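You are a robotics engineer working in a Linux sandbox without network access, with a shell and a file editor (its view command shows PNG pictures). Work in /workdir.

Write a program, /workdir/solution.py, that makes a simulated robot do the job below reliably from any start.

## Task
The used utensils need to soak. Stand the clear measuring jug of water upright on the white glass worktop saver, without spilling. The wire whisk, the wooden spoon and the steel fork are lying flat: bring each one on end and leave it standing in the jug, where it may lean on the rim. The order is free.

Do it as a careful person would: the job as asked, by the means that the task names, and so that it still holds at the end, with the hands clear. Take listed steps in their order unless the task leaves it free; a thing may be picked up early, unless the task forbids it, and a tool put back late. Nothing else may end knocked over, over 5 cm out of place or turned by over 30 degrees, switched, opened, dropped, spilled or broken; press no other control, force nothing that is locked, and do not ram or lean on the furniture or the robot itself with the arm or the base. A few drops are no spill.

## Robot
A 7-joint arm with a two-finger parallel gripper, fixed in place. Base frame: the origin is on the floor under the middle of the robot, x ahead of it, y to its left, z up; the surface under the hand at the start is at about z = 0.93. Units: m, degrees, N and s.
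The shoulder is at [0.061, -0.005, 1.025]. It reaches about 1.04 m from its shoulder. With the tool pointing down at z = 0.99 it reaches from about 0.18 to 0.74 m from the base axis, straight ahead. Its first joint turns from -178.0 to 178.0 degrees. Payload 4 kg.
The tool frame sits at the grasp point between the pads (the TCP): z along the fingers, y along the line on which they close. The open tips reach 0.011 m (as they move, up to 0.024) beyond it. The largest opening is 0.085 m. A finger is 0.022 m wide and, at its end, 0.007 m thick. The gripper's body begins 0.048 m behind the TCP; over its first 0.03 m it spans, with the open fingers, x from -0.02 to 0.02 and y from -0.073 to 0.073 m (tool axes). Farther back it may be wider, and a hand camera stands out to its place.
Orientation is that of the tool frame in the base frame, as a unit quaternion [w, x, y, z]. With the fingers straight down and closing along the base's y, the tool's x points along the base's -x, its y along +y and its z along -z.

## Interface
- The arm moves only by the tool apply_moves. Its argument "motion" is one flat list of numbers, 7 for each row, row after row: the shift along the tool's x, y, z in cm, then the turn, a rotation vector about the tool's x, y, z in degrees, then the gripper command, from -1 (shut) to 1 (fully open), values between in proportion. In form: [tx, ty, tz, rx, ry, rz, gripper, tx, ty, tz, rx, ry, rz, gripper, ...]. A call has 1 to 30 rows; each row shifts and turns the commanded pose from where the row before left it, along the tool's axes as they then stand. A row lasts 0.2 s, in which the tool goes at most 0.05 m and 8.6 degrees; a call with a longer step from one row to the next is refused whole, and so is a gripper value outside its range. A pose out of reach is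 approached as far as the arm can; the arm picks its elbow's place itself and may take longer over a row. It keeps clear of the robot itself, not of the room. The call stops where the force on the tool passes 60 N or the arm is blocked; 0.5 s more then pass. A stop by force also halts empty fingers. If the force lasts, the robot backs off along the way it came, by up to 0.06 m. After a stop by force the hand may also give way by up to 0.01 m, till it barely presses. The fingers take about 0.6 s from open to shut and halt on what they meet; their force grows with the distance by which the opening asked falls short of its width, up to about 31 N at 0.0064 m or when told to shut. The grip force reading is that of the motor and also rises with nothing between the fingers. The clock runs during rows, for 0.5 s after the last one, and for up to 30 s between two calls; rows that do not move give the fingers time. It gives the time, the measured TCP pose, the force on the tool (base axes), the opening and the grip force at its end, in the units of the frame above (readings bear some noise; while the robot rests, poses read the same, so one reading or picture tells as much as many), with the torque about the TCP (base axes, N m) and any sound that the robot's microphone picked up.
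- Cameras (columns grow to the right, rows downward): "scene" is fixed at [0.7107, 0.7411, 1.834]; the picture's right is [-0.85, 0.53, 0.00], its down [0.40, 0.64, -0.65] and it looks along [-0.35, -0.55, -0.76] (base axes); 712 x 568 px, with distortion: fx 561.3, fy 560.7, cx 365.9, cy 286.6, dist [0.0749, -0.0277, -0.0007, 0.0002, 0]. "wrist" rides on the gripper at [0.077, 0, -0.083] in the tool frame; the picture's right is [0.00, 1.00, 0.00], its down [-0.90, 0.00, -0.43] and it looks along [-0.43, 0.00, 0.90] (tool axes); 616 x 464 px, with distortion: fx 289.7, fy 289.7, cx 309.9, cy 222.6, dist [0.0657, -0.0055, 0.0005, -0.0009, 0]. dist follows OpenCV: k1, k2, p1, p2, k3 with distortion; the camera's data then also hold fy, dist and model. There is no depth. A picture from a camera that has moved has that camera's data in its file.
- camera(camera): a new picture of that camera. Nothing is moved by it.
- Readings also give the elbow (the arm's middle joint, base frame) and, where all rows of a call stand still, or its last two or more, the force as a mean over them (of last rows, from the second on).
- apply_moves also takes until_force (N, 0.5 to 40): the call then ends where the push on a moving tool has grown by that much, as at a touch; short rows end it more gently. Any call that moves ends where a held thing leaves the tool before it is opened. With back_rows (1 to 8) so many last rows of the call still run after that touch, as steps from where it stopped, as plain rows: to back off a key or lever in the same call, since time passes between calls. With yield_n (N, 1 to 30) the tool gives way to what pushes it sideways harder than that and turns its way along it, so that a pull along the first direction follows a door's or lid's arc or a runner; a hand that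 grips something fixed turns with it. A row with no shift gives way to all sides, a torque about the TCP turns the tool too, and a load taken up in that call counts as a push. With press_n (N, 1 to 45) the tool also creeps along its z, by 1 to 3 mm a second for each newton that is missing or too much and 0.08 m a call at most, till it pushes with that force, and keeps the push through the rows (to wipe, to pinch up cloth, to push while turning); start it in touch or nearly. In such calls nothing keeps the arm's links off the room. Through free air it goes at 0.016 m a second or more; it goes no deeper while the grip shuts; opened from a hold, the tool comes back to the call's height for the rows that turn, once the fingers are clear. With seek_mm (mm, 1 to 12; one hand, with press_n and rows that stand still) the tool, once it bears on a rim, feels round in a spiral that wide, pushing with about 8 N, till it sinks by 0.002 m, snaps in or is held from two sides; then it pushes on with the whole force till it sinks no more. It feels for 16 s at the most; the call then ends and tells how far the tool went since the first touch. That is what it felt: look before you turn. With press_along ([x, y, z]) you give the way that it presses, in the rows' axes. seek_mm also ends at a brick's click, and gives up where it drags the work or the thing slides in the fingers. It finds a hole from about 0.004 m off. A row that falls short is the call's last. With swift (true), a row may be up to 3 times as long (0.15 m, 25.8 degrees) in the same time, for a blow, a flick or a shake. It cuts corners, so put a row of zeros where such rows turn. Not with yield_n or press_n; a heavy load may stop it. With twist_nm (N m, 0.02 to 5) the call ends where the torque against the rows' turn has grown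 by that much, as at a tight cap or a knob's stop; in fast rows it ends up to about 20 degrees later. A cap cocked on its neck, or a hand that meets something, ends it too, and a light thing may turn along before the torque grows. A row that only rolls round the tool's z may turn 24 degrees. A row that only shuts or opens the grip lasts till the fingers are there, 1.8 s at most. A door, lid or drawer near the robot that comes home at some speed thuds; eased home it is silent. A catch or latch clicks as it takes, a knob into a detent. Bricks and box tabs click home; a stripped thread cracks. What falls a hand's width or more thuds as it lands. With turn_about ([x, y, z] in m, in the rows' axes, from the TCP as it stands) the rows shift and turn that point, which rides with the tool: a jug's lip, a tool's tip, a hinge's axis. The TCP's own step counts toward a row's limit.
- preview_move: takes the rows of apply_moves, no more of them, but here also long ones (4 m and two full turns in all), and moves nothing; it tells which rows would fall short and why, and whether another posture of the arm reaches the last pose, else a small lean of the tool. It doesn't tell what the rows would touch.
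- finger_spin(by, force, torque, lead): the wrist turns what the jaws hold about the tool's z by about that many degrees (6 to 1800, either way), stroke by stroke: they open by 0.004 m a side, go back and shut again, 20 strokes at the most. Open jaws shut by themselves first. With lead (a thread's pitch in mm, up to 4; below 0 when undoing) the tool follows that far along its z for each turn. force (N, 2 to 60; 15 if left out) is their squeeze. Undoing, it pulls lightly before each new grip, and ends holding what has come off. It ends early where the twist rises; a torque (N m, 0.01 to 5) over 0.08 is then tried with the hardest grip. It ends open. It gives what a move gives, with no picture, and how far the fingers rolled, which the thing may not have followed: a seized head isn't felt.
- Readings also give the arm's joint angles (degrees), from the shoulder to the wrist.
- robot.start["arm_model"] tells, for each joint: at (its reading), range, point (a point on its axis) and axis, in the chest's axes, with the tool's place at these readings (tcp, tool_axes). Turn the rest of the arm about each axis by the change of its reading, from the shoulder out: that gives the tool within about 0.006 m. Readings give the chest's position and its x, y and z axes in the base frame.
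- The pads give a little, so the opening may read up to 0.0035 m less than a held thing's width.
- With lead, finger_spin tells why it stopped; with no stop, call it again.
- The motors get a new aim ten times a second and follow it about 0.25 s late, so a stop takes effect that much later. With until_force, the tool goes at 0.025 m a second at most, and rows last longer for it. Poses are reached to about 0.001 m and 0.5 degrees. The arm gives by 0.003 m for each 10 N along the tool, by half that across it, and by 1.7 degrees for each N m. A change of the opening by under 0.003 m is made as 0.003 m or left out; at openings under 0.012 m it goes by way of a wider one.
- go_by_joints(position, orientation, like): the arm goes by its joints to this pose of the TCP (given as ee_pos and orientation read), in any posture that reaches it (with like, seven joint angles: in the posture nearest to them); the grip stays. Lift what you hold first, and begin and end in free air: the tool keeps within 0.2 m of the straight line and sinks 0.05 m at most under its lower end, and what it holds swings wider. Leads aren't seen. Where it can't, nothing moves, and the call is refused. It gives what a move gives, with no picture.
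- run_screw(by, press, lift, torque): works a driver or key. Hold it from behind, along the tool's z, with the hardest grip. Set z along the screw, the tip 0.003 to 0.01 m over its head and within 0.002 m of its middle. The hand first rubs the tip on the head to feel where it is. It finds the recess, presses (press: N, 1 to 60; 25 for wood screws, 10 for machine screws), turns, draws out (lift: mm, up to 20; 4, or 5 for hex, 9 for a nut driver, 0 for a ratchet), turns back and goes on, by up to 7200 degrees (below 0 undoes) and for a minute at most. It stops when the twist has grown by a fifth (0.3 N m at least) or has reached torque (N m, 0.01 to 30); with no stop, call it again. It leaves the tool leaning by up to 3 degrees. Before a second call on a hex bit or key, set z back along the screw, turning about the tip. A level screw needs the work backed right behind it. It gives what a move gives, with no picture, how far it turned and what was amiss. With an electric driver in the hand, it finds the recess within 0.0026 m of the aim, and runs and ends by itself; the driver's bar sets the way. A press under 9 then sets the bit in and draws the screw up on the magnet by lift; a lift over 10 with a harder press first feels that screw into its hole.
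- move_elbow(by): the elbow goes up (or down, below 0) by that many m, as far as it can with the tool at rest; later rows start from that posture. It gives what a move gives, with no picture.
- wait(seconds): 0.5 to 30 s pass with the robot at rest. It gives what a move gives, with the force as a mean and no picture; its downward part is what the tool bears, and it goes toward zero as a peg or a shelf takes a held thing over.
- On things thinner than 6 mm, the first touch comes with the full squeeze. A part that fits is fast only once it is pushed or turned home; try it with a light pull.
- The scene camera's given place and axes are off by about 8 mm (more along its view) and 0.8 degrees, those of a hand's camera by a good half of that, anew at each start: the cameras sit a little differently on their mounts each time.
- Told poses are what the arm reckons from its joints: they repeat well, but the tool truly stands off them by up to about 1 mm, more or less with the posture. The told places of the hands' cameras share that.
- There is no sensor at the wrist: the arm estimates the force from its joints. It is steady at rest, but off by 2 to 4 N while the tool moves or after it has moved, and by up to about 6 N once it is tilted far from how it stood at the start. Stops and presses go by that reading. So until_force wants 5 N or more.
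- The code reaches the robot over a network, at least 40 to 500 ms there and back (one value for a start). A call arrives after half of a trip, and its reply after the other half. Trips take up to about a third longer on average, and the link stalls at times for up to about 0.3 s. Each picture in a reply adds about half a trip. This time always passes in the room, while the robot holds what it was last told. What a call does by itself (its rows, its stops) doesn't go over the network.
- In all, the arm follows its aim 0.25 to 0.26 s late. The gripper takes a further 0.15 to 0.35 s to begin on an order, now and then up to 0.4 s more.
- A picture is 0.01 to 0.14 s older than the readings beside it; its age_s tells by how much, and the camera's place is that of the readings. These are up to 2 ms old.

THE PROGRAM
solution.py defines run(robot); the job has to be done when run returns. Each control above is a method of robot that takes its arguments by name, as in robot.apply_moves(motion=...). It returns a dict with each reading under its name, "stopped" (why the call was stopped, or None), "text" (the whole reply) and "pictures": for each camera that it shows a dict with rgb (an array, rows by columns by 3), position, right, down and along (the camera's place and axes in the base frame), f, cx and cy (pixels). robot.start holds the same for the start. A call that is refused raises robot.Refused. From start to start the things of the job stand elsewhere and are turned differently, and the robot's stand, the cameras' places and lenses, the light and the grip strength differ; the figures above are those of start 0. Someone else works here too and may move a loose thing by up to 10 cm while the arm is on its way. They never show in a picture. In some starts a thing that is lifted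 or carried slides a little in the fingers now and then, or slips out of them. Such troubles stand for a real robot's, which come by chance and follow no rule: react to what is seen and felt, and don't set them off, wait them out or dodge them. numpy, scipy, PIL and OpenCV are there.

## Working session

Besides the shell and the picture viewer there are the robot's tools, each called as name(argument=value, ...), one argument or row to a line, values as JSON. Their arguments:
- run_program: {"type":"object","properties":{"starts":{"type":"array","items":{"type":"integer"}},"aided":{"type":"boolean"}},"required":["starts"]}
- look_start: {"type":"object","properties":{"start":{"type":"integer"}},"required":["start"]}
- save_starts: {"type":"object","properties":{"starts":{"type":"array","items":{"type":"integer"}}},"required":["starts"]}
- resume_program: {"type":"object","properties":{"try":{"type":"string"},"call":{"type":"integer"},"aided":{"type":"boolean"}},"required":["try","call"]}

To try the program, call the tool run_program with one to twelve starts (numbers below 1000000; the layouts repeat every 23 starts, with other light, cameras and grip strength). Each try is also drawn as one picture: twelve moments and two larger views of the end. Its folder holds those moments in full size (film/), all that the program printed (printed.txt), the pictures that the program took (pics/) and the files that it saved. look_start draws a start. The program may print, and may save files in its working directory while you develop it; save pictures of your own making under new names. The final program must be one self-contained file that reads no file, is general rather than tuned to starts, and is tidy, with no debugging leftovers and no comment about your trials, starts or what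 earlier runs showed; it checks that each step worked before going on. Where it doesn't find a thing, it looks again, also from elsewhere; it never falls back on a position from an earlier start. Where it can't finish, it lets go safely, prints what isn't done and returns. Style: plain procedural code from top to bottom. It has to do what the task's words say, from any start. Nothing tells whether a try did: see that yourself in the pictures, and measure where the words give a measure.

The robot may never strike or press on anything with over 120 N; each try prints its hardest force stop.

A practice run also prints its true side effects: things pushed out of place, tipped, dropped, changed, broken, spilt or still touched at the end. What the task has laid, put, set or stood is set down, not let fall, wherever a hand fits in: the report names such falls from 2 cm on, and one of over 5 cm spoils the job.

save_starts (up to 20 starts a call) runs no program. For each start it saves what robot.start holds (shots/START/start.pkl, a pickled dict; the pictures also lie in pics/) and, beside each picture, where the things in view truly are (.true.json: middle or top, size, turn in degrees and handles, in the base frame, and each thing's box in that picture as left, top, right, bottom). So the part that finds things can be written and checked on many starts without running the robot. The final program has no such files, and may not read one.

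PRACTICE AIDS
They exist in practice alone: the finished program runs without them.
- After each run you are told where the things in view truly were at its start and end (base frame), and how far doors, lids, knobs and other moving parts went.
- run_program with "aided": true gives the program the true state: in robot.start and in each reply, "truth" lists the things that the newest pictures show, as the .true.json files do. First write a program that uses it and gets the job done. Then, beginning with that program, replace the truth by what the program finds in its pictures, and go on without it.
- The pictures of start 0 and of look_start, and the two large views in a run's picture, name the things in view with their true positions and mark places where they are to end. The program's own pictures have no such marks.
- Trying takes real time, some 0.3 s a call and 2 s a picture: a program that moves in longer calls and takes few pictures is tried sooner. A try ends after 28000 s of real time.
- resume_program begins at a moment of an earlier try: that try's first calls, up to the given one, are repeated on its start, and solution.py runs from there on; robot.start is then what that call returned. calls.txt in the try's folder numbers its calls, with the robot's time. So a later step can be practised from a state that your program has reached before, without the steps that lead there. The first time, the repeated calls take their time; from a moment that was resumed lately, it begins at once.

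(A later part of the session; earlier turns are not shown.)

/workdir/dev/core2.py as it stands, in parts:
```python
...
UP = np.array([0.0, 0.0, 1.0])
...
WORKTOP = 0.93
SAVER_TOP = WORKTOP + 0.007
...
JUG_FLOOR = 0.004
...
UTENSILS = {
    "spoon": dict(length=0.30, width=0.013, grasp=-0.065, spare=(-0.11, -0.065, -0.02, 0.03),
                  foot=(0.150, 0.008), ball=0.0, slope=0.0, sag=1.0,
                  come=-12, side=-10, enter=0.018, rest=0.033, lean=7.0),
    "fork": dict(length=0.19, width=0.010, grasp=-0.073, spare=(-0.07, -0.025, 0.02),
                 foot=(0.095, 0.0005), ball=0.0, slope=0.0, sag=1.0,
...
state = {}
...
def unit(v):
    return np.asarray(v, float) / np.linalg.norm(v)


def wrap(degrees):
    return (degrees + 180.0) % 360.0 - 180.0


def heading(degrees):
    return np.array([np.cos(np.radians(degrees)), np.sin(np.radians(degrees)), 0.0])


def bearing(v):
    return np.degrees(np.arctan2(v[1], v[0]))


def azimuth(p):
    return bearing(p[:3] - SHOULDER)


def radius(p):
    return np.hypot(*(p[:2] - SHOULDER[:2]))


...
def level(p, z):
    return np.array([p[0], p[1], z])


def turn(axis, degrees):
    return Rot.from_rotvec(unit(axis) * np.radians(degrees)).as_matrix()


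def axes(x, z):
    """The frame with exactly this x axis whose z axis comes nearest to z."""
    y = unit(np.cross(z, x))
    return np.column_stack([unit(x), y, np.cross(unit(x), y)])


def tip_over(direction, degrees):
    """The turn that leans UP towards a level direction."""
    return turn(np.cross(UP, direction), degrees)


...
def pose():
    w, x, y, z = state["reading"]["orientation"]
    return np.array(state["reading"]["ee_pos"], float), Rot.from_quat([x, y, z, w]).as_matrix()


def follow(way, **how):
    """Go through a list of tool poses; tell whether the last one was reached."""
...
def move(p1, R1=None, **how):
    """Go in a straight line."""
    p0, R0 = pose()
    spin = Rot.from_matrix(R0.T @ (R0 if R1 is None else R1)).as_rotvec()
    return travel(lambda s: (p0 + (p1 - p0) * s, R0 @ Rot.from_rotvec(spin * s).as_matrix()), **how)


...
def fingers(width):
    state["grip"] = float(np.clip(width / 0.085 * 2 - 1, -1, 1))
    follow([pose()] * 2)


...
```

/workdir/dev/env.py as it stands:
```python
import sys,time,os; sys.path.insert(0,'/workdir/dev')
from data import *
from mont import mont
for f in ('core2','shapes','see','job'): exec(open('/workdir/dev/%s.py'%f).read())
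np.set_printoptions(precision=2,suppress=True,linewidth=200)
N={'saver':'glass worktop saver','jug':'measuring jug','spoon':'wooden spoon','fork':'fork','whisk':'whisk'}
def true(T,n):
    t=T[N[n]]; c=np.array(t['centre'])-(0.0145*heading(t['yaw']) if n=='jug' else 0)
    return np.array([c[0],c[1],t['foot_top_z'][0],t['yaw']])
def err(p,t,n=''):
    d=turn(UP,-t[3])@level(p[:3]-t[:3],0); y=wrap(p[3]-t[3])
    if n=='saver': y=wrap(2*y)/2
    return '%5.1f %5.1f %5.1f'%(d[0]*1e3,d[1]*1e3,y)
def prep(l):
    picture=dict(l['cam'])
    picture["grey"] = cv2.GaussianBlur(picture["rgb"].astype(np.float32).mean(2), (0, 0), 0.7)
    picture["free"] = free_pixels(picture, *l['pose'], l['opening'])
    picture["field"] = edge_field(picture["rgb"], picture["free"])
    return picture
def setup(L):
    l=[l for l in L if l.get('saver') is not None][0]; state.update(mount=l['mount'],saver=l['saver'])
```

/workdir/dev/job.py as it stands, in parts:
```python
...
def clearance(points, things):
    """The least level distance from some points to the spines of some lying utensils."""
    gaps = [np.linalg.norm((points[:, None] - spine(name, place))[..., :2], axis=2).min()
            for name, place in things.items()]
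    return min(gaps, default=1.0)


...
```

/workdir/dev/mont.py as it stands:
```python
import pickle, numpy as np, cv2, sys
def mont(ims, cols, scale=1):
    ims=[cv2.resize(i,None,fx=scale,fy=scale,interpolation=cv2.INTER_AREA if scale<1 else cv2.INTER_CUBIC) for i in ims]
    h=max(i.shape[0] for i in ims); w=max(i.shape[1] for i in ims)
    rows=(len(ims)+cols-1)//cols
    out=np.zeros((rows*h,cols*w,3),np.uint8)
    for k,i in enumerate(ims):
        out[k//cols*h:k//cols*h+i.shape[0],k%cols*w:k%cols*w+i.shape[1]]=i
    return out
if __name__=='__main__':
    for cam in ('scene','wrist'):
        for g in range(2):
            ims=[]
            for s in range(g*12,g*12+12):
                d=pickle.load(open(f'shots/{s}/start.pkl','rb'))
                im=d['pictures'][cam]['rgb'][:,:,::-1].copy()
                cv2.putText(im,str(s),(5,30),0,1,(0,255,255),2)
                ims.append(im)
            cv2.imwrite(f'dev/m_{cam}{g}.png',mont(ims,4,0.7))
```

```bash
cd /workdir; cat dev/data.py dev/lay.py; python3 dev/lay.py
```

```text
import pickle,glob,cv2,numpy as np
def runs(pat='runs/*'): return sorted(f[:-8] for f in glob.glob('/workdir/'+pat+'/log.pkl'))
def load(run):
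    L=pickle.load(open(run+'/log.pkl','rb'))
    for l in L:
        l['cam']['rgb']=cv2.imdecode(l['cam']['rgb'],1)
        l['T']={t['name']:t for t in l['truth']}
    return L
import json,numpy as np,pickle
def things(s):
    T={}
    for c in('wrist','scene'):
        d=json.load(open(f'shots/{s}/pics/000_{c}.true.json'))
        for t in (d if isinstance(d,list) else d.get('things',d)): T[t['name']]=t
    return T
def hd(d): return np.array([np.cos(np.radians(d)),np.sin(np.radians(d)),0])
w=lambda a:(a+180)%360-180
if __name__=='__main__':
  for s in range(23):
    T=things(s); o='%2d'%s
    for n,at in(('wooden spoon',-.065),('fork',-.067),('whisk',-.085),('measuring jug',-.0145),('glass worktop saver',0)):
        if n not in T: o+=' | %s ?'%n[:2]; continue
        t=T[n]; g=np.array(t['centre'])+at*hd(t['yaw'])-[.06,0,0]; a=np.degrees(np.arctan2(g[1],g[0]))
        o+=' | %s r%.2f a%4.0f y%4.0f'%(n[:2],np.hypot(*g[:2]),a,w(t['yaw']+(180 if at<-.05 else 0)-a))
    print(o)
  print(sorted({n for s in range(23) for n in things(s)}))
 0 | wo r0.43 a  48 y 132 | fo r0.62 a  59 y -63 | wh r0.18 a   4 y -95 | me r0.35 a  -1 y  87 | gl r0.65 a -20 y-159
 1 | wo r0.57 a  38 y -38 | fo r0.70 a  63 y -38 | wh r0.37 a  16 y 174 | me r0.24 a -18 y  67 | gl r0.65 a -20 y-159
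 2 | wo r0.50 a  53 y-156 | fo r0.56 a  41 y  57 | wh r0.31 a   6 y -97 | me r0.48 a -17 y-170 | gl r0.73 a -14 y-165
 3 | wo r0.51 a  20 y -37 | fo r0.44 a  53 y 179 | wh r0.48 a   8 y  -3 | me r0.39 a -19 y -11 | gl r0.70 a -19 y-160
 4 | wo r0.61 a  35 y -19 | fo r0.54 a  54 y-179 | wh r0.48 a  19 y 175 | me r0.39 a -13 y 106 | gl r0.74 a -18 y-161
 5 | wo r0.61 a  32 y -29 | fo r0.73 a  51 y  23 | wh r0.46 a  19 y -40 | me r0.37 a -37 y 145 | gl r0.68 a -15 y-164
 6 | wo r0.67 a  25 y -27 | fo r0.73 a  39 y   5 | wh r0.48 a  20 y  -4 | me r0.39 a -15 y-116 | gl r0.72 a -16 y  16
 7 | wo r0.47 a  42 y -24 | fo r0.58 a  72 y  34 | wh r0.50 a  18 y -18 | me r0.28 a -18 y-170 | gl r0.61 a -15 y   8
 8 | wo r0.66 a  40 y -35 | fo r0.70 a  56 y -29 | wh r0.47 a  39 y  93 | me r0.37 a -13 y -32 | gl r0.67 a -11 y-168
 9 | wo r0.57 a  40 y   8 | fo r0.71 a  43 y -41 | wh r0.30 a  23 y 159 | me r0.40 a -44 y  54 | gl r0.65 a -20 y-159
10 | wo r0.64 a  32 y -27 | fo r0.68 a  44 y -78 | wh r0.38 a  33 y 155 | me r0.26 a  10 y-100 | gl r0.60 a -13 y-164
11 | wo r0.48 a  36 y 130 | fo r0.63 a  66 y 116 | wh r0.48 a  10 y  -8 | me r0.37 a -20 y -51 | gl r0.70 a -19 y-160
12 | wo r0.55 a  41 y -21 | fo r0.60 a  57 y 103 | wh r0.47 a  28 y 149 | me r0.33 a  -9 y -34 | gl r0.68 a -15 y-164
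13 | wo r0.43 a  53 y 118 | fo r0.60 a  54 y 104 | wh r0.32 a  24 y 173 | me r0.31 a -22 y 147 | gl r0.68 a -15 y-164
14 | wo r0.49 a  42 y 134 | fo r0.75 a  45 y  22 | wh r0.43 a  14 y-175 | me r0.38 a -24 y   7 | gl r0.73 a -14 y-165
15 | wo r0.52 a  40 y -22 | fo r0.72 a  45 y -51 | wh r0.31 a  26 y 171 | me r0.40 a -15 y 166 | gl r0.68 a -15 y-164
16 | wo r0.47 a  50 y-154 | fo r0.62 a  47 y-156 | wh r0.53 a  18 y-111 | me r0.38 a -24 y 162 | gl r0.73 a -14 y-165
17 | wo r0.49 a  46 y 139 | fo r0.69 a  43 y -75 | wh r0.33 a  30 y 167 | me r0.33 a  -4 y 104 | gl r0.68 a -15 y-164
18 | wo r0.70 a  40 y  -1 | fo r0.47 a  61 y-157 | wh r0.46 a  33 y 146 | me r0.38 a -31 y-110 | gl r0.68 a -15 y-164
19 | wo r0.50 a  35 y -47 | fo r0.68 a  48 y -50 | wh r0.34 a  25 y 152 | me r0.40 a -22 y 109 | gl r0.68 a -15 y-164
20 | wo r0.45 a  48 y 147 | fo r0.61 a  60 y  90 | wh r0.38 a  37 y 140 | me r0.31 a   1 y-106 | gl r0.67 a  -5 y   3
21 | wo r0.41 a  -8 y 138 | fo r0.53 a   9 y 133 | wh r0.29 a -21 y 158 | me r0.37 a -79 y-160 | gl r0.71 a -63 y-161
22 | wo r0.61 a  30 y -37 | fo r0.49 a  59 y 156 | wh r0.56 a  21 y -21 | me r0.38 a   6 y-130 | gl r0.68 a -15 y-164
['fork', 'glass worktop saver', 'lower microwave door', 'measuring jug', 'upper microwave door', 'whisk', 'wooden spoon']
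```

```bash
cd /workdir; cat > dev/t14.py <<'E'
exec(open('/workdir/dev/env.py').read())
from lay import things as TH
for s in range(23):
    T=TH(s)
    if not all(N[n] in T for n in N): print(s,'?'); continue
    state['saver']=true(T,'saver'); jug=true(T,'jug')
    goal=level(state['saver'],SAVER_TOP); goal-=heading(azimuth(goal))*np.clip(radius(goal)-0.68,0,0.08)
    line=np.linspace(jug[:3],goal,20)
    print(s,' '.join('%s %.3f'%(n,clearance(line,{n:true(T,n)})) for n in UTENSILS),'len %.2f'%np.linalg.norm(goal-jug[:3]),'turn %.0f'%wrap(azimuth(goal)+178-jug[3]-125))
E
python3 dev/t14.py
```

```text
0 spoon 0.322 fork 0.536 whisk 0.168 len 0.34 turn -53
1 spoon 0.428 fork 0.631 whisk 0.179 len 0.41 turn -16
2 spoon 0.494 fork 0.348 whisk 0.186 len 0.20 turn -134
3 spoon 0.316 fork 0.471 whisk 0.183 len 0.29 turn 64
4 spoon 0.384 fork 0.514 whisk 0.229 len 0.29 turn -58
5 spoon 0.503 fork 0.609 whisk 0.320 len 0.36 turn -70
6 spoon 0.392 fork 0.454 whisk 0.233 len 0.29 turn 168
7 spoon 0.355 fork 0.485 whisk 0.234 len 0.33 turn -134
8 spoon 0.486 fork 0.602 whisk 0.230 len 0.30 turn 87
9 spoon 0.477 fork 0.710 whisk 0.363 len 0.33 turn 23
10 spoon 0.286 fork 0.488 whisk 0.153 len 0.37 turn 130
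11 spoon 0.402 fork 0.701 whisk 0.203 len 0.31 turn 105
12 spoon 0.355 fork 0.524 whisk 0.274 len 0.36 turn 81
13 spoon 0.448 fork 0.570 whisk 0.236 len 0.38 turn -87
14 spoon 0.474 fork 0.539 whisk 0.240 len 0.31 turn 56
15 spoon 0.412 fork 0.615 whisk 0.257 len 0.28 turn -113
16 spoon 0.441 fork 0.582 whisk 0.267 len 0.31 turn -99
17 spoon 0.376 fork 0.517 whisk 0.190 len 0.37 turn -62
18 spoon 0.507 fork 0.592 whisk 0.422 len 0.34 turn 179
19 spoon 0.431 fork 0.668 whisk 0.290 len 0.28 turn -49
20 spoon 0.319 fork 0.458 whisk 0.222 len 0.36 turn 153
21 spoon 0.441 fork 0.629 whisk 0.327 len 0.34 turn -131
22 spoon 0.279 fork 0.391 whisk 0.157 len 0.35 turn 162
```

```bash
cd /workdir; grep -n "in hand whisk" -A22 runs/019_start1/trace.txt | cut -c1-220; echo; grep -n "in hand whisk" -A22 runs/019_start2/trace.txt | cut -c1-220; grep -h END runs/01[789]*/trace.txt
```

```text
88:370.3 in hand whisk [-0.2  0.6  0.2] call 175
89-370.3    apply_moves [-5.  5. -4.]   | sp r49 a-8 z2..299 L12 | fo r50 a120 z3..193 | wh r9 a115 z13..309 L9
90-379.8    apply_moves [-3.  5. -3.] stopped in row 14: t  | sp r49 a-9 z2..299 L12 | fo r50 a120 z3..193 | wh r9 a115 z-1..295 L9
91-383.4    apply_moves [-4.  4. -4.]   | sp r49 a-9 z2..299 L12 | fo r50 a120 z3..193 | wh r8 a116 z2..298 L10
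92-384.4    apply_moves [-4.  4. -5.]   | sp r49 a-9 z2..299 L12 | fo r50 a120 z3..193 | wh r35 a67 z-4..283 L27
93-387.6 lowered whisk True foot z 0.9  | sp r49 a-9 z2..299 L12 | fo r50 a120 z3..193 | wh r35 a67 z-4..283 L27
94-387.6    apply_moves [-4.  5. -4.]   | sp r49 a-13 z2..300 L12 | fo r50 a120 z3..193 | wh r46 a70 z19..280 L42
95-389.4    apply_moves [-4.  5. -4.]   | sp r49 a-13 z2..300 L12 | fo r50 a120 z3..193 | wh r46 a70 z19..280 L42
96-392.8    apply_moves [-4.  6. -4.]   | sp r49 a-13 z1..300 L12 | fo r50 a120 z3..193 | wh r46 a70 z19..280 L42
97-394.5    apply_moves [-1.  1.  1.]   | sp r49 a-13 z1..300 L12 | fo r50 a120 z3..193 | wh r46 a70 z19..280 L42
98-397.9 < stand_in_jug whisk True [0.529 0.106 1.22 ] open 0.0851
99-397.9     q [ 16  27   9  38  -4 115 -42]
100-397.9    apply_moves [0. 2. 1.]   | sp r49 a-13 z1..299 L12 | fo r50 a120 z3..193 | wh r46 a69 z19..280 L41
101-410.1 locate jug check_jug #35 0.40 next 0.00 err -0.8 1.5 -0.8 
102-410.1 locate whisk check_jug #35 0.45 next 0.42 err 424.3 142.2 -22.1 NONE
103-414.8 END  | sp r49 a-13 z1..299 L12 | fo r50 a120 z3..193 | wh r45 a69 z20..280 L42

75:313.3 in hand whisk [ 0.2 -1.1  0.2] call 151
76-313.3    apply_moves [-0. -3. -4.]   | sp r50 a-9 z2..299 L12 | fo r50 a119 z3..193 | wh r10 a110 z13..309 L10
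77-322.2    apply_moves [ 0. -3. -2.] stopped in row 15: t  | sp r50 a-9 z2..299 L12 | fo r50 a119 z3..193 | wh r10 a110 z-1..295 L9
78-325.8    apply_moves [-1. -3. -4.]   | sp r50 a-9 z2..299 L12 | fo r50 a119 z3..193 | wh r10 a110 z2..298 L10
79-326.9    apply_moves [-0. -3. -4.]   | sp r50 a-9 z2..299 L12 | fo r50 a119 z3..193 | wh r35 a67 z-3..283 L28
80-329.9 lowered whisk True foot z 1.3  | sp r50 a-9 z2..299 L12 | fo r50 a119 z3..193 | wh r35 a67 z-3..283 L28
81-329.9    apply_moves [-0. -3. -3.]   | sp r50 a-9 z2..299 L12 | fo r50 a119 z3..193 | wh r49 a69 z24..280 L43
82-331.7    apply_moves [-0. -4. -4.]   | sp r50 a-9 z2..299 L12 | fo r50 a119 z3..193 | wh r34 a63 z-12..268 L32
83-334.3    apply_moves [ 1. -3. -5.]   | sp r50 a-9 z2..299 L12 | fo r50 a119 z3..193 | wh r34 a63 z-12..268 L32
84-335.9    apply_moves [ 0. -0. -1.]   | sp r50 a-9 z2..299 L12 | fo r50 a119 z3..193 | wh r34 a63 z-12..268 L32
85-339.3 < stand_in_jug whisk True [0.515 0.156 1.219] open 0.0851
86-339.3     q [ 11  28 -19  38  10 114 -50]
87-339.3    apply_moves [ 1.  0. -1.]   | sp r50 a-9 z2..299 L12 | fo r50 a119 z3..193 | wh r34 a63 z-12..268 L32
88-351.0 locate jug check_jug #31 0.37 next 0.00 err -1.5 -1.6 -5.8 
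89-351.0 locate whisk check_jug #31 0.48 next 0.39 err 396.5 149.5 -29.5 NONE
90-355.9 END  | sp r50 a-9 z2..299 L12 | fo r50 a119 z3..193 | wh r34 a63 z-12..268 L32
392.2 END  | spoon r49 a62 z-6-280 | fork r31 a105 z4-193 | whisk r49 a39 z28-281
368.9 END  | sp r50 a-10 z3..300 L10 | fo r44 a119 z3..189 | wh r35 a66 z-12..268 L32
514.4 END  | sp r51 a-11 z2..300 L12 | fo r45 a121 z3..192 | wh r32 a64 z-12..267 L33
590.0 END  | sp r53 a-9 z2..300 L11 | fo r47 a120 z4..194 | wh r37 a78 z-15..269 L31
414.8 END  | sp r49 a-13 z1..299 L12 | fo r50 a120 z3..193 | wh r45 a69 z20..280 L42
478.4 END  | sp r52 a-10 z3..302 L7 | fo r44 a119 z3..191 | wh r34 a65 z-13..267 L32
355.9 END  | sp r50 a-9 z2..299 L12 | fo r50 a119 z3..193 | wh r34 a63 z-12..268 L32
450.5 END  | sp r48 a-11 z2..300 L12 | fo r52 a119 z3..193 | wh r34 a66 z-12..268 L32
488.4 END  | sp r49 a-11 z3..301 L8 | fo r50 a121 z3..193 | wh r35 a61 z-16..268 L30
```

```bash
cd /workdir; sed -n 172,186p runs/019_start1/calls.txt; cat > dev/x_head.py <<'E'

JUG=None
def show(k):
    o=state["reading"]; T={t['name']:t for t in o['truth']}
    j=T['measuring jug']; c=np.array(j['centre'])-0.0145*heading(j['yaw']); c[2]=j['foot_top_z'][0]
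    out=''
    for n in ('wooden spoon','fork','whisk'):
        t=T.get(n)
        if not t: continue
        d=turn(UP,-azimuth(c))@(np.array(t['centre'])-c)
        out+=" | %s r%.0f a%.0f z%.0f..%.0f"%(n[:2],np.hypot(*d[:2])*1000,bearing(d),*((np.array(t["foot_top_z"])-c[2])*1000))
        if t.get('handles'):
            h=np.array(t["handles"][0])-t["centre"]; out+=" L%.0f"%np.degrees(np.arctan2(np.hypot(*h[:2]),h[2]))
    t=T['whisk']; p,R=pose()
    print(k,o['time'],o['opening'],np.round(o['contact_force']),out,np.round(R.T@(np.array(t['handles'][0])-p)*1000),(o['stopped'] or '')[:18])
def setup(robot):
    state.update(robot=robot, reading=robot.start, grip=-1.0)
    robot.camera(camera="scene"); robot.camera(camera="wrist"); state["reading"]=robot.wait(seconds=0.5); show('start')
def idle(n,s=0.5):
    for i in range(n): state["reading"]=state['robot'].wait(seconds=s); show('w')
E
cat dev/core2.py dev/x_head.py > solution.py; cat >> solution.py <<'E'
def run(robot):
    setup(robot)
    for w in (0.024,0.03,0.036,0.042,0.05,0.06,0.07,0.085):
        fingers(w); show(w); idle(2,1.0)
    p,R=pose()
    move(p - R[:, 2] * 0.05 + UP * 0.005, step=0.006, until_force=8); show('out'); idle(2,1.0)
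E
```

```text
172 362.4 s camera
173 364.9 s apply_moves
174 368.5 s apply_moves
175 370.3 s apply_moves
176 379.8 s apply_moves
177 383.4 s apply_moves
178 384.4 s apply_moves
179 387.6 s apply_moves
180 389.4 s apply_moves
181 392.8 s apply_moves
182 394.5 s apply_moves
183 397.9 s apply_moves
184 399.0 s apply_moves
185 401.9 s go_by_joints
186 403.6 s apply_moves
```

resume_program(
  try="019_start1",
  call=179,
  aided=true,
)

```text
start 1: the program ran to its end; ended at 434 s after 30 calls; force stops 0; side effects: none; picture: runs/024_start1/film.png
truly, at the start (base frame, m): measuring jug middle [0.295, -0.063, 1.002], turned 49.0 degrees; glass worktop saver middle [0.668, -0.225, 0.933], turned -179.0 degrees; whisk middle [0.495, 0.117, 0.957], turned 10.0 degrees; wooden spoon middle [0.448, 0.354, 0.938], turned 180.0 degrees; fork middle [0.323, 0.595, 0.935], turned -155.0 degrees
truly, at the end (base frame, m): measuring jug middle [0.681, -0.217, 1.009], turned 34.0 degrees; glass worktop saver middle [0.668, -0.225, 0.933], turned -179.0 degrees; whisk middle [0.683, -0.191, 1.063], turned -117.0 degrees; wooden spoon middle [0.712, -0.253, 1.087], turned 139.0 degrees; fork middle [0.662, -0.177, 1.035], turned -80.0 degrees; blind slat middle [0.945, -0.14, 1.2], turned to 0.0 degrees (shut -2.0, open 62.0); blind slat middle [0.945, -0.14, 1.244], turned to 0.0 degrees (shut -2.0, open 62.0); blind slat middle [0.945, -0.14, 1.288], turned to 0.0 degrees (shut -2.0, open 62.0); blind slat middle [0.945, -0.14, 1.332], turned to 0.0 degrees (shut -2.0, open 62.0); blind slat middle [0.945, -0.14, 1.376], turned to 0.0 degrees (shut -2.0, open 62.0); blind slat middle [0.945, -0.14, 1.42], turned to 0.0 degrees (shut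 -2.0, open 62.0); blind slat middle [0.945, -0.14, 1.464], turned to 0.0 degrees (shut -2.0, open 62.0); blind slat middle [0.945, -0.14, 1.508], turned to 0.0 degrees (shut -2.0, open 62.0); chopping board middle [0.821, -0.555, 1.096], turned 180.0 degrees
truly, parts that move: upper microwave door turns from 0 (shut) to 100 (open) degrees: 0 at the start, 0 to 0 on the way, 0 at the end; lower microwave door turns from 0 (shut) to 100 (open) degrees: 0 at the start, 0 to 0 on the way, 0 at the end; blind slat turns from -2 (shut) to 62 (open) degrees: 0 at the start, 0 to 0 on the way, 0 at the end; blind slat turns from -2 (shut) to 62 (open) degrees: 0 at the start, 0 to 0 on the way, 0 at the end; blind slat turns from -2 (shut) to 62 (open) degrees: 0 at the start, 0 to 0 on the way, 0 at the end; blind slat turns from -2 (shut) to 62 (open) degrees: 0 at the start, 0 to 0 on the way, 0 at the end; blind slat turns from -2 (shut) to 62 (open) degrees: 0 at the start, 0 to 0 on the way, 0 at the end; blind slat turns from -2 (shut) to 62 (open) degrees: 0 at the start, 0 to 0 on the way, 0 at the end
 wh r38 a67 z18..292 L36 [10. -9.  6.] 
w 401.6 0.0363 [-3.  4. -4.]  | wo r52 a-11 z2..299 L12 | fo r49 a119 z3..193 | wh r38 a67 z15..291 L35 [ 7. -8.  6.] 
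w 403.3 0.0363 [-4.  4. -4.]  | wo r51 a-12 z2..299 L12 | fo r49 a119 z3..193 | wh r40 a67 z20..293 L36 [11. -9.  6.] 
0.042 404.7 0.0423 [-5.  4. -4.]  | wo r51 a-12 z2..299 L12 | fo r49 a119 z3..193 | wh r41 a67 z23..293 L38 [ 13. -13.   5.] 
w 406.4 0.0423 [-4.  4. -4.]  | wo r51 a-12 z2..299 L12 | fo r49 a119 z3..193 | wh r42 a68 z24..293 L38 [ 13. -13.   4.] 
w 408.0 0.0423 [-4.  4. -4.]  | wo r51 a-12 z2..299 L12 | fo r49 a119 z3..193 | wh r41 a69 z23..293 L38 [ 13. -13.   4.] 
0.05 409.7 0.0504 [-4.  4. -4.]  | wo r51 a-12 z2..299 L13 | fo r49 a119 z3..193 | wh r42 a70 z19..288 L38 [  9. -16.   2.] 
w 411.4 0.0504 [-4.  4. -4.]  | wo r51 a-12 z2..299 L13 | fo r49 a119 z3..193 | wh r42 a70 z15..286 L37 [  7. -15.   1.] 
w 413.0 0.0504 [-4.  4. -4.]  | wo r51 a-12 z2..299 L13 | fo r49 a119 z3..193 | wh r41 a71 z12..284 L37 [  5. -15.   0.] 
0.06 414.4 0.0605 [-4.  4. -4.]  | wo r51 a-13 z1..299 L12 | fo r49 a119 z3..193 | wh r44 a72 z15..282 L38 [  6. -19.  -2.] 
w 416.1 0.0605 [-4.  4. -4.]  | wo r51 a-13 z1..299 L12 | fo r49 a119 z3..193 | wh r44 a73 z14..282 L39 [  5. -20.  -2.] 
w 417.8 0.0605 [-4.  4. -5.]  | wo r51 a-13 z1..299 L12 | fo r49 a119 z3..193 | wh r45 a72 z21..285 L40 [ 10. -20.  -4.] 
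0.07 419.2 0.0704 [-4.  4. -5.]  | wo r51 a-13 z1..299 L12 | fo r49 a119 z3..193 | wh r51 a74 z29..285 L43 [ 14. -27. -10.] 
w 420.9 0.0704 [-4.  4. -5.]  | wo r51 a-13 z1..299 L12 | fo r49 a119 z3..193 | wh r51 a77 z27..283 L43 [ 13. -26. -16.] 
w 422.5 0.0704 [-4.  4. -4.]  | wo r51 a-13 z1..299 L13 | fo r49 a119 z3..193 | wh r37 a88 z-16..268 L30 [-18.  -6. -21.] 
0.085 424.0 0.0851 [-4.  4. -4.]  | wo r51 a-13 z1..299 L13 | fo r49 a119 z3..193 | wh r37 a88 z-16..268 L30 [-18.  -6. -21.] 
w 425.6 0.0851 [-4.  4. -4.]  | wo r51 a-13 z1..299 L13 | fo r49 a119 z3..193 | wh r37 a88 z-16..268 L30 [-18.  -6. -21.] 
w 427.3 0.0851 [-4.  4. -4.]  | wo r51 a-13 z1..299 L13 | fo r49 a119 z3..193 | wh r37 a88 z-16..268 L30 [-18.  -6. -21.] 
out 430.6 0.0851 [-3.  5. -3.]  | wo r51 a-13 z1..299 L13 | fo r49 a119 z3..193 | wh r37 a88 z-16..268 L30 [-21.  -7.  28.] 
w 432.3 0.0851 [-3.  5. -3.]  | wo r51 a-13 z1..299 L13 | fo r49 a119 z3..193 | wh r37 a88 z-16..268 L30 [-21.  -7.  28.] 
w 433.9 0.0851 [-3.  5. -3.]  | wo r51 a-13 z1..299 L13 | fo r49 a119 z3..193 | wh r37 a88 z-16..268 L30 [-21.  -7.  28.]
```

```bash
cd /workdir; head -12 runs/024_start1/printed.txt | cut -c1-200
```

```text
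start 389.2 0.0205 [-4.  5. -5.]  | wo r51 a-9 z2..299 L12 | fo r49 a119 z3..193 | wh r35 a65 z-4..284 L27 [-4. -1. 11.] 
0.024 390.7 0.0239 [-4.  4. -4.]  | wo r51 a-10 z2..299 L12 | fo r49 a119 z3..193 | wh r33 a64 z13..291 L33 [ 5. -2. 10.] 
w 392.3 0.0239 [-4.  4. -4.]  | wo r51 a-10 z2..299 L12 | fo r49 a119 z3..193 | wh r33 a64 z13..291 L33 [ 5. -2. 10.] 
w 394.0 0.0239 [-4.  4. -4.]  | wo r51 a-10 z2..299 L12 | fo r49 a119 z3..193 | wh r34 a65 z19..295 L34 [10. -2.  9.] 
0.03 395.4 0.0299 [-4.  4. -4.]  | wo r51 a-10 z2..299 L12 | fo r49 a119 z3..193 | wh r37 a65 z21..295 L35 [12. -6.  9.] 
w 397.1 0.0299 [-4.  4. -4.]  | wo r51 a-10 z2..299 L12 | fo r49 a119 z3..193 | wh r38 a66 z22..296 L35 [13. -6.  8.] 
w 398.7 0.0299 [-4.  4. -4.]  | wo r51 a-10 z2..299 L12 | fo r49 a119 z3..193 | wh r38 a66 z20..295 L35 [12. -6.  8.] 
0.036 400.0 0.0363 [-4.  4. -4.]  | wo r51 a-10 z2..299 L12 | fo r49 a119 z3..193 | wh r38 a67 z18..292 L36 [10. -9.  6.] 
w 401.6 0.0363 [-3.  4. -4.]  | wo r52 a-11 z2..299 L12 | fo r49 a119 z3..193 | wh r38 a67 z15..291 L35 [ 7. -8.  6.] 
w 403.3 0.0363 [-4.  4. -4.]  | wo r51 a-12 z2..299 L12 | fo r49 a119 z3..193 | wh r40 a67 z20..293 L36 [11. -9.  6.] 
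0.042 404.7 0.0423 [-5.  4. -4.]  | wo r51 a-12 z2..299 L12 | fo r49 a119 z3..193 | wh r41 a67 z23..293 L38 [ 13. -13.   5.] 
w 406.4 0.0423 [-4.  4. -4.]  | wo r51 a-12 z2..299 L12 | fo r49 a119 z3..193 | wh r42 a68 z24..293 L38 [ 13. -13.   4.] 
```

```bash
cd /workdir; cat >> dev/x_head.py <<'E'
def tr():
    T={t['name']:t for t in state["reading"]['truth']}
    j=T['measuring jug']; c=np.array(j['centre'])-0.0145*heading(j['yaw']); c[2]=j['foot_top_z'][0]
    t=T['whisk']; ax=unit(np.array(t['handles'][0])-t['centre'])
    return np.r_[c,j['yaw']],np.array(t['centre']),ax
def brief():
    jug,c,ax=tr(); b=c-ax*0.1-jug[:3]
    return "L%.0f/b%.0f"%(np.degrees(np.arccos(ax[2])),b[2]*1000-48.5)
def regrasp():
    jug,c,ax=tr(); a=azimuth(jug)
    R=axes(ax,heading(a-36)); p=c+ax*0.085
    move(p-R[:,2]*0.05,R,step=0.01); move(p,R,step=0.01); fingers(0)
    jug,c,ax=tr(); p,R=pose()
    return R.T@(c-ax*0.1-p),R.T@ax
def spose(held,jug,off,height,lean,side=54,come=-36):
    a=azimuth(jug); foot,axis=held; sd=heading(a+side)
    R = axes(tip_over(sd, lean) @ UP, heading(a + come)) @ axes(axis, [0, 0, 1]).T
    return jug[:3] + sd * off + UP * (JUG_FLOOR + 0.0445 + height) - R @ foot, R
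def watch(n):
    o=[]
    for i in range(n):
        follow([pose()]); o.append(brief())
    return ' '.join(o)
E
cat dev/core2.py dev/x_head.py > solution.py; cat >> solution.py <<'E'
def run(robot):
    setup(robot)
    jug,c,ax=tr(); p,R=pose(); held=R.T@(c-ax*0.1-p),R.T@ax
    for lean,off,h in ((26,-.01,.001),(18,-.015,.001),(10,-.015,.001),(30,-.016,-.003),(18,-.015,.001),(10,-.015,.001),(30,-.016,-.003)):
        move(*spose(held,jug,off,h,lean),step=0.004,turn_step=2)
        s=brief(); t0=state['reading']['time']
        state['grip']=1.0
        print(lean,off,h,s,np.round(state['reading']['contact_force']),'->',watch(5),'%.1f'%(state['reading']['time']-t0))
        p,R=pose(); move(p - R[:, 2] * 0.05 + UP * 0.005, step=0.006, until_force=8); show('out')
        held=regrasp()
E
```

```text
(no output)
```

resume_program(
  try="019_start1",
  call=179,
  aided=true,
)

```text
start 1: the program ran to its end; ended at 509 s after 73 calls; force stops 0; side effects: whisk is still touched; picture: runs/025_start1/film.png
truly, at the start (base frame, m): measuring jug middle [0.295, -0.063, 1.002], turned 49.0 degrees; glass worktop saver middle [0.668, -0.225, 0.933], turned -179.0 degrees; whisk middle [0.495, 0.117, 0.957], turned 10.0 degrees; wooden spoon middle [0.448, 0.354, 0.938], turned 180.0 degrees; fork middle [0.323, 0.595, 0.935], turned -155.0 degrees
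truly, at the end (base frame, m): measuring jug middle [0.678, -0.223, 1.009], turned 30.0 degrees; glass worktop saver middle [0.668, -0.225, 0.933], turned -179.0 degrees; whisk middle [0.706, -0.202, 1.093], turned -153.0 degrees; wooden spoon middle [0.656, -0.274, 1.072], turned 49.0 degrees; fork middle [0.661, -0.182, 1.035], turned -80.0 degrees; blind slat middle [0.945, -0.14, 1.2], turned to 0.0 degrees (shut -2.0, open 62.0); blind slat middle [0.945, -0.14, 1.244], turned to 0.0 degrees (shut -2.0, open 62.0); blind slat middle [0.945, -0.14, 1.288], turned to 0.0 degrees (shut -2.0, open 62.0); blind slat middle [0.945, -0.14, 1.332], turned to 0.0 degrees (shut -2.0, open 62.0); blind slat middle [0.945, -0.14, 1.376], turned to 0.0 degrees (shut -2.0, open 62.0); blind slat middle [0.945, -0.14, 1.42], turned to 0.0 degrees (shut -2.0, open 62.0); blind slat middle [0.945, -0.14, 1.464], turned to 0.0 degrees (shut -2.0, open 62.0); chopping board middle [0.821, -0.555, 1.096], turned 180.0 degrees; blind slat middle [0.945, -0.14, 1.508], turned to 0.0 degrees (shut -2.0, open 62.0); blind slat middle [0.945, -0.14, 1.552], turned to 0.0 degrees (shut -2.0, open 62.0)
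truly, parts that move: blind slat turns from -2 (shut) to 62 (open) degrees: 0 at the start, 0 to 0 on the way, 0 at the end; blind slat turns from -2 (shut) to 62 (open) degrees: 0 at the start, 0 to 0 on the way, 0 at the end; blind slat turns from -2 (shut) to 62 (open) degrees: 0 at the start, 0 to 0 on the way, 0 at the end; blind slat turns from -2 (shut) to 62 (open) degrees: 0 at the start, 0 to 0 on the way, 0 at the end; blind slat turns from -2 (shut) to 62 (open) degrees: 0 at the start, 0 to 0 on the way, 0 at the end; blind slat turns from -2 (shut) to 62 (open) degrees: 0 at the start, 0 to 0 on the way, 0 at the end; blind slat turns from -2 (shut) to 62 (open) degrees: 0 at the start, 0 to 0 on the way, 0 at the end; blind slat turns from -2 (shut) to 62 (open) degrees: 0 at the start, 0 to 0 on the way, 0 at the end
start 389.2 0.0205 [-4.  5. -5.]  | wo r51 a-9 z2..299 L12 | fo r49 a119 z3..193 | wh r35 a65 z-4..284 L27 [-4. -1. 11.] 
26 -0.01 0.001 L26/b0 [-4.  5. -4.] -> L43/b32 L43/b32 L43/b32 L33/b-5 L33/b-5 5.0
out 398.4 0.0851 [-5.  4. -4.]  | wo r51 a-14 z1..302 L10 | fo r49 a119 z3..193 | wh r33 a67 z-12..267 L33 [-20. -15.  57.] 
18 -0.015 0.001 L19/b1 [-4.  4. -4.] -> L33/b27 L32/b26 L33/b24 L32/b23 L32/b24 4.9
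out 414.4 0.0849 [-5.  6. -3.]  | wo r50 a-13 z1..302 L10 | fo r50 a118 z3..193 | wh r50 a105 z20..276 L35 [ -5. -30. -19.] 
10 -0.015 0.001 L11/b2 [-4.  6. -5.] -> L22/b18 L24/b14 L24/b14 L23/b12 L23/b12 5.3
out 434.3 0.0851 [-3.  5. -4.]  | wo r51 a-16 z1..302 L10 | fo r48 a123 z3..195 | wh r42 a106 z22..291 L36 [-23. -26. -16.] 
30 -0.016 -0.003 L29/b-5 [-5.  6. -3.] -> L27/b-13 L27/b-14 L27/b-14 L27/b-14 L27/b-14 6.0
out 454.1 0.0849 [-5.  4. -4.]  | wo r51 a-16 z1..303 L10 | fo r49 a116 z3..193 | wh r40 a45 z-12..259 L27 [-48.  -1.  59.] 
18 -0.015 0.001 L15/b-4 [-2.  7. -4.] -> L31/b19 L31/b20 L31/b16 L31/b13 L33/b21 5.3
out 470.3 0.0849 [-4.  4. -4.]  | wo r51 a-16 z1..303 L10 | fo r49 a116 z3..193 | wh r47 a93 z23..291 L44 [ -3. -28. -18.] 
10 -0.015 0.001 L11/b2 [-4.  5. -5.] -> L29/b-10 L29/b-10 L29/b-10 L29/b-10 L29/b-10 5.1
out 488.2 0.0849 [-4.  4. -4.]  | wo r50 a-56 z-1..300 L15 | fo r49 a114 z3..193 | wh r37 a24 z-15..267 L29 [-44. -52.  90.] 
30 -0.016 -0.003 L30/b-3 [-6.  5. -2.] -> L42/b34 L42/b34 L42/b34 L42/b34 L42/b34 5.1
out 504.2 0.0849 [-4.  5. -3.]  | wo r45 a-81 z-5..277 L31 | fo r48 a116 z3..193 | wh r49 a56 z30..281 L42 [ 15. -16.  46.]
```

```bash
cd /workdir; cat >> dev/x_head.py <<'E'
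def reseat(held,jug,lean,off,side,h=0.001):
    move(pose()[0]+UP*0.025,step=0.01)
    move(*spose(held,jug,-0.008,0.03,8,side),step=0.008,turn_step=4)
    move(*spose(held,jug,-0.008,h,8,side),step=0.008)
    move(*spose(held,jug,off,h,lean,side),step=0.005,turn_step=3)
def release(prof):
    state['grip']=1.0; p,R=pose()
    follow([(p-R[:,2]*d,R) for d in prof])
def where():
    jug,c,ax=tr(); return "a%.0f"%wrap(bearing(ax)-azimuth(jug))
E
cat dev/core2.py dev/x_head.py > solution.py; cat >> solution.py <<'E'
def run(robot):
    setup(robot)
    jug,c,ax=tr(); p,R=pose(); held=R.T@(c-ax*0.1-p),R.T@ax
    A=(0.001,0.004,0.012,0.024,0.036,0.05)
    for k,(lean,off,side,prof) in enumerate([(26,-.01,54,A)]*3+[(26,-.01,40,A)]*3+[(18,-.013,40,A)]*3):
        if k: reseat(held,jug,lean,off,side)
        s=brief(); op=state['reading']['opening']
        release(prof)
        print(lean,side,op,s,'->',brief(),watch(4),where())
        held=regrasp()
    show('end')
E
```

```text
(no output)
```

resume_program(
  try="019_start1",
  call=179,
  aided=true,
)

```text
start 1: the program ran to its end; ended at 561 s after 107 calls; force stops 0; side effects: whisk is still touched; picture: runs/026_start1/film.png
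truly, at the start (base frame, m): measuring jug middle [0.295, -0.063, 1.002], turned 49.0 degrees; glass worktop saver middle [0.668, -0.225, 0.933], turned -179.0 degrees; whisk middle [0.495, 0.117, 0.957], turned 10.0 degrees; wooden spoon middle [0.448, 0.354, 0.938], turned 180.0 degrees; fork middle [0.323, 0.595, 0.935], turned -155.0 degrees
truly, at the end (base frame, m): measuring jug middle [0.687, -0.219, 1.009], turned 38.0 degrees; glass worktop saver middle [0.668, -0.225, 0.933], turned -179.0 degrees; whisk middle [0.677, -0.176, 1.088], turned -106.0 degrees; wooden spoon middle [0.708, -0.259, 1.072], turned 105.0 degrees; fork middle [0.654, -0.185, 1.035], turned -83.0 degrees; blind slat middle [0.945, -0.14, 1.2], turned to 0.0 degrees (shut -2.0, open 62.0); blind slat middle [0.945, -0.14, 1.244], turned to 0.0 degrees (shut -2.0, open 62.0); blind slat middle [0.945, -0.14, 1.288], turned to 0.0 degrees (shut -2.0, open 62.0); blind slat middle [0.945, -0.14, 1.332], turned to 0.0 degrees (shut -2.0, open 62.0); blind slat middle [0.945, -0.14, 1.376], turned to 0.0 degrees (shut -2.0, open 62.0); blind slat middle [0.945, -0.14, 1.42], turned to 0.0 degrees (shut -2.0, open 62.0); blind slat middle [0.945, -0.14, 1.464], turned to 0.0 degrees (shut -2.0, open 62.0); blind slat middle [0.945, -0.14, 1.508], turned to 0.0 degrees (shut -2.0, open 62.0); chopping board middle [0.821, -0.555, 1.096], turned 180.0 degrees
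truly, parts that move: blind slat turns from -2 (shut) to 62 (open) degrees: 0 at the start, 0 to 0 on the way, 0 at the end; blind slat turns from -2 (shut) to 62 (open) degrees: 0 at the start, 0 to 0 on the way, 0 at the end; blind slat turns from -2 (shut) to 62 (open) degrees: 0 at the start, 0 to 0 on the way, 0 at the end; blind slat turns from -2 (shut) to 62 (open) degrees: 0 at the start, 0 to 0 on the way, 0 at the end; blind slat turns from -2 (shut) to 62 (open) degrees: 0 at the start, 0 to 0 on the way, 0 at the end; blind slat turns from -2 (shut) to 62 (open) degrees: 0 at the start, 0 to 0 on the way, 0 at the end; blind slat turns from -2 (shut) to 62 (open) degrees: 0 at the start, 0 to 0 on the way, 0 at the end; blind slat turns from -2 (shut) to 62 (open) degrees: 0 at the start, 0 to 0 on the way, 0 at the end
start 389.2 0.0205 [-4.  5. -5.]  | wo r51 a-9 z2..299 L12 | fo r49 a119 z3..193 | wh r35 a65 z-4..284 L27 [-4. -1. 11.] 
26 54 0.0205 L27/b3 -> L32/b-4 L32/b-6 L32/b-6 L32/b-6 L32/b-6 a47
26 54 0.02 L27/b1 -> L42/b31 L42/b31 L42/b31 L42/b31 L42/b31 a62
26 54 0.02 L26/b3 -> L38/b18 L38/b18 L38/b18 L38/b18 L38/b18 a61
26 40 0.02 L26/b2 -> L43/b33 L43/b32 L43/b32 L43/b32 L43/b32 a67
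26 40 0.02 L27/b1 -> L43/b32 L43/b32 L43/b32 L43/b32 L43/b32 a66
26 40 0.02 L27/b3 -> L42/b30 L43/b34 L42/b29 L41/b26 L41/b26 a68
18 40 0.02 L17/b0 -> L36/b24 L36/b24 L36/b24 L36/b24 L36/b24 a87
18 40 0.0223 L18/b1 -> L34/b28 L34/b25 L34/b25 L34/b25 L34/b25 a82
18 40 0.0177 L18/b1 -> L33/b26 L31/b19 L31/b19 L31/b19 L31/b19 a72
end 560.5 0.0191 [-5.  4. -2.]  | wo r45 a-23 z-4..274 L31 | fo r48 a137 z3..193 | wh r52 a109 z16..285 L33 [ -4.  -1. -21.]
```

```bash
cd /workdir; cat dev/core2.py dev/x_head.py > solution.py; cat >> solution.py <<'E'
def run(robot):
    setup(robot)
    jug,c,ax=tr(); p,R=pose(); held=R.T@(c-ax*0.1-p),R.T@ax
    move(*spose(held,jug,-0.008,0.01,8),step=0.008,turn_step=4)
    def rel():
        jug,c,ax=tr(); p,R=pose(); return brief()+str(np.round(R.T@(c+ax*0.085-p)*1000).astype(int))
    def obs(tag,n=4):
        o=[]
        for i in range(n): follow([pose()]); o.append(rel())
        print(tag,state['reading']['opening'],' '.join(o))
    move(*spose(held,jug,-0.0,0.001,0),step=0.008,turn_step=4); obs('upright in water',1)
    fingers(0.025); obs('loose',6)
    fingers(0); obs('shut',1)
    jug,c,ax=tr(); p,R=pose(); held=R.T@(c-ax*0.1-p),R.T@ax
    move(*spose(held,jug,-0.0,0.2,0),step=0.02)
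    dry=jug.copy(); dry[:3]=jug[:3]+turn(UP,azimuth(jug))@np.array([-0.16,0.22,0]); dry[2]=WORKTOP-0.004
    move(*spose(held,dry,0,0.21,0,come=-45),step=0.02)
    move(*spose(held,dry,0,0.01,0,come=-45),step=0.02); obs('dry',1)
    fingers(0.025); obs('loose',6)
    fingers(0); obs('shut',1)
    jug,c,ax=tr(); p,R=pose(); held=R.T@(c-ax*0.1-p),R.T@ax
    move(*spose(held,dry,0,0.001,27,side=45,come=-45),step=0.01); obs('dry lean',1)
    fingers(0.025); obs('loose',6)
    fingers(0.035); obs('loose',6)
E
```

```text
(no output)
```

resume_program(
  try="019_start1",
  call=179,
  aided=true,
)

```text
start 1: the program ran to its end; ended at 439 s after 44 calls; force stops 0; side effects: whisk is still touched; picture: runs/027_start1/film.png
truly, at the start (base frame, m): measuring jug middle [0.295, -0.063, 1.002], turned 49.0 degrees; glass worktop saver middle [0.668, -0.225, 0.933], turned -179.0 degrees; whisk middle [0.495, 0.117, 0.957], turned 10.0 degrees; wooden spoon middle [0.448, 0.354, 0.938], turned 180.0 degrees; fork middle [0.323, 0.595, 0.935], turned -155.0 degrees
truly, at the end (base frame, m): measuring jug middle [0.681, -0.217, 1.009], turned 34.0 degrees; glass worktop saver middle [0.668, -0.225, 0.933], turned -179.0 degrees; whisk middle [0.63, 0.074, 1.06], turned -110.0 degrees; wooden spoon middle [0.632, -0.25, 1.061], turned 35.0 degrees; fork middle [0.662, -0.177, 1.035], turned -80.0 degrees; blind slat middle [0.945, -0.14, 1.2], turned to 0.0 degrees (shut -2.0, open 62.0); blind slat middle [0.945, -0.14, 1.244], turned to 0.0 degrees (shut -2.0, open 62.0); blind slat middle [0.945, -0.14, 1.288], turned to 0.0 degrees (shut -2.0, open 62.0); blind slat middle [0.945, -0.14, 1.332], turned to 0.0 degrees (shut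 -2.0, open 62.0); blind slat middle [0.945, -0.14, 1.376], turned to 0.0 degrees (shut -2.0, open 62.0); blind slat middle [0.945, -0.14, 1.42], turned to 0.0 degrees (shut -2.0, open 62.0)
truly, parts that move: blind slat turns from -2 (shut) to 62 (open) degrees: 0 at the start, 0 to 0 on the way, 0 at the end; blind slat turns from -2 (shut) to 62 (open) degrees: 0 at the start, 0 to 0 on the way, 0 at the end; blind slat turns from -2 (shut) to 62 (open) degrees: 0 at the start, 0 to 0 on the way, 0 at the end; blind slat turns from -2 (shut) to 62 (open) degrees: 0 at the start, 0 to 0 on the way, 0 at the end; blind slat turns from -2 (shut) to 62 (open) degrees: 0 at the start, 0 to 0 on the way, 0 at the end; blind slat turns from -2 (shut) to 62 (open) degrees: 0 at the start, 0 to 0 on the way, 0 at the end; blind slat turns from -2 (shut) to 62 (open) degrees: 0 at the start, 0 to 0 on the way, 0 at the end; blind slat turns from -2 (shut) to 62 (open) degrees: 0 at the start, 0 to 0 on the way, 0 at the end
start 389.2 0.0205 [-4.  5. -5.]  | wo r51 a-9 z2..299 L12 | fo r49 a119 z3..193 | wh r35 a65 z-4..284 L27 [-4. -1. 11.] 
upright in water 0.0205 L1/b1[-1 -1 10]
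loose 0.0253 L19/b17[ 14  -1 -39] L18/b14[ 12  -1 -38] L18/b14[ 11  -1 -38] L18/b11[  9  -2 -37] L18/b9[  7  -2 -38] L18/b9[  7  -1 -37]
shut 0.02 L17/b9[  8  -1 -37]
dry 0.02 L1/b-1[  7   0 -36]
loose 0.0253 L1/b-12[ -4   1 -34] L1/b-12[ -4   1 -34] L1/b-12[ -4   1 -34] L1/b-12[ -4   1 -34] L1/b-12[ -4   1 -34] L1/b-12[ -4   1 -34]
shut 0.0205 L1/b-12[ -4   0 -34]
dry lean 0.0205 L26/b-12[ -3  -1 -35]
loose 0.0248 L25/b-15[ -5  -2 -33] L25/b-15[ -5  -2 -33] L25/b-15[ -5  -2 -33] L25/b-15[ -5  -2 -33] L25/b-15[ -5  -2 -33] L25/b-15[ -5  -2 -33]
loose 0.0347 L26/b-15[ -5  -6 -33] L26/b-15[ -5  -5 -33] L26/b-15[ -5  -5 -33] L26/b-15[ -5  -5 -33] L26/b-15[ -5  -5 -33] L26/b-15[ -5  -5 -33]
```

```bash
cd /workdir
cat dev/core2.py dev/x_head.py > solution.py; cat >> solution.py <<'E'
def run(robot):
    setup(robot)
    def full():
        jug,c,ax=tr(); p,R=pose(); T={t['name']:t for t in state["reading"]['truth']}
        return "%.1f "%state['reading']['time']+brief()+where()+str(np.round(R.T@(c+ax*0.085-p)*1000).astype(int))+" sp%d"%T['wooden spoon']['tilt']
    def obs(tag,n=4):
        o=[]
        for i in range(n): follow([pose()]); o.append(full())
        print(tag,state['reading']['opening'],' | '.join(o))
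    state['grip']=1.0
    obs('open',8)
    p,R=pose(); jug,c,ax=tr(); h=R.T@(c+ax*0.085-p)
    # bring the upper finger up to the handle without touching, then touch
    move(p+R@np.array([0,h[1]-0.026,h[2]]),step=0.004); obs('near',4)
    move(p+R@np.array([0,h[1]-0.036,h[2]]),step=0.002); obs('touch upper',4)
    move(p+R@np.array([0,h[1],h[2]]),step=0.004); obs('away',8)
    jug,c,ax=tr(); h=R.T@(c+ax*0.085-p)
    move(p+R@np.array([0,h[1]+0.038,h[2]]),step=0.003); obs('touch lower',5)
    move(p+R@np.array([0,h[1]-0.01,h[2]]),step=0.01); obs('away',8)
E
```

```text
(no output)
```

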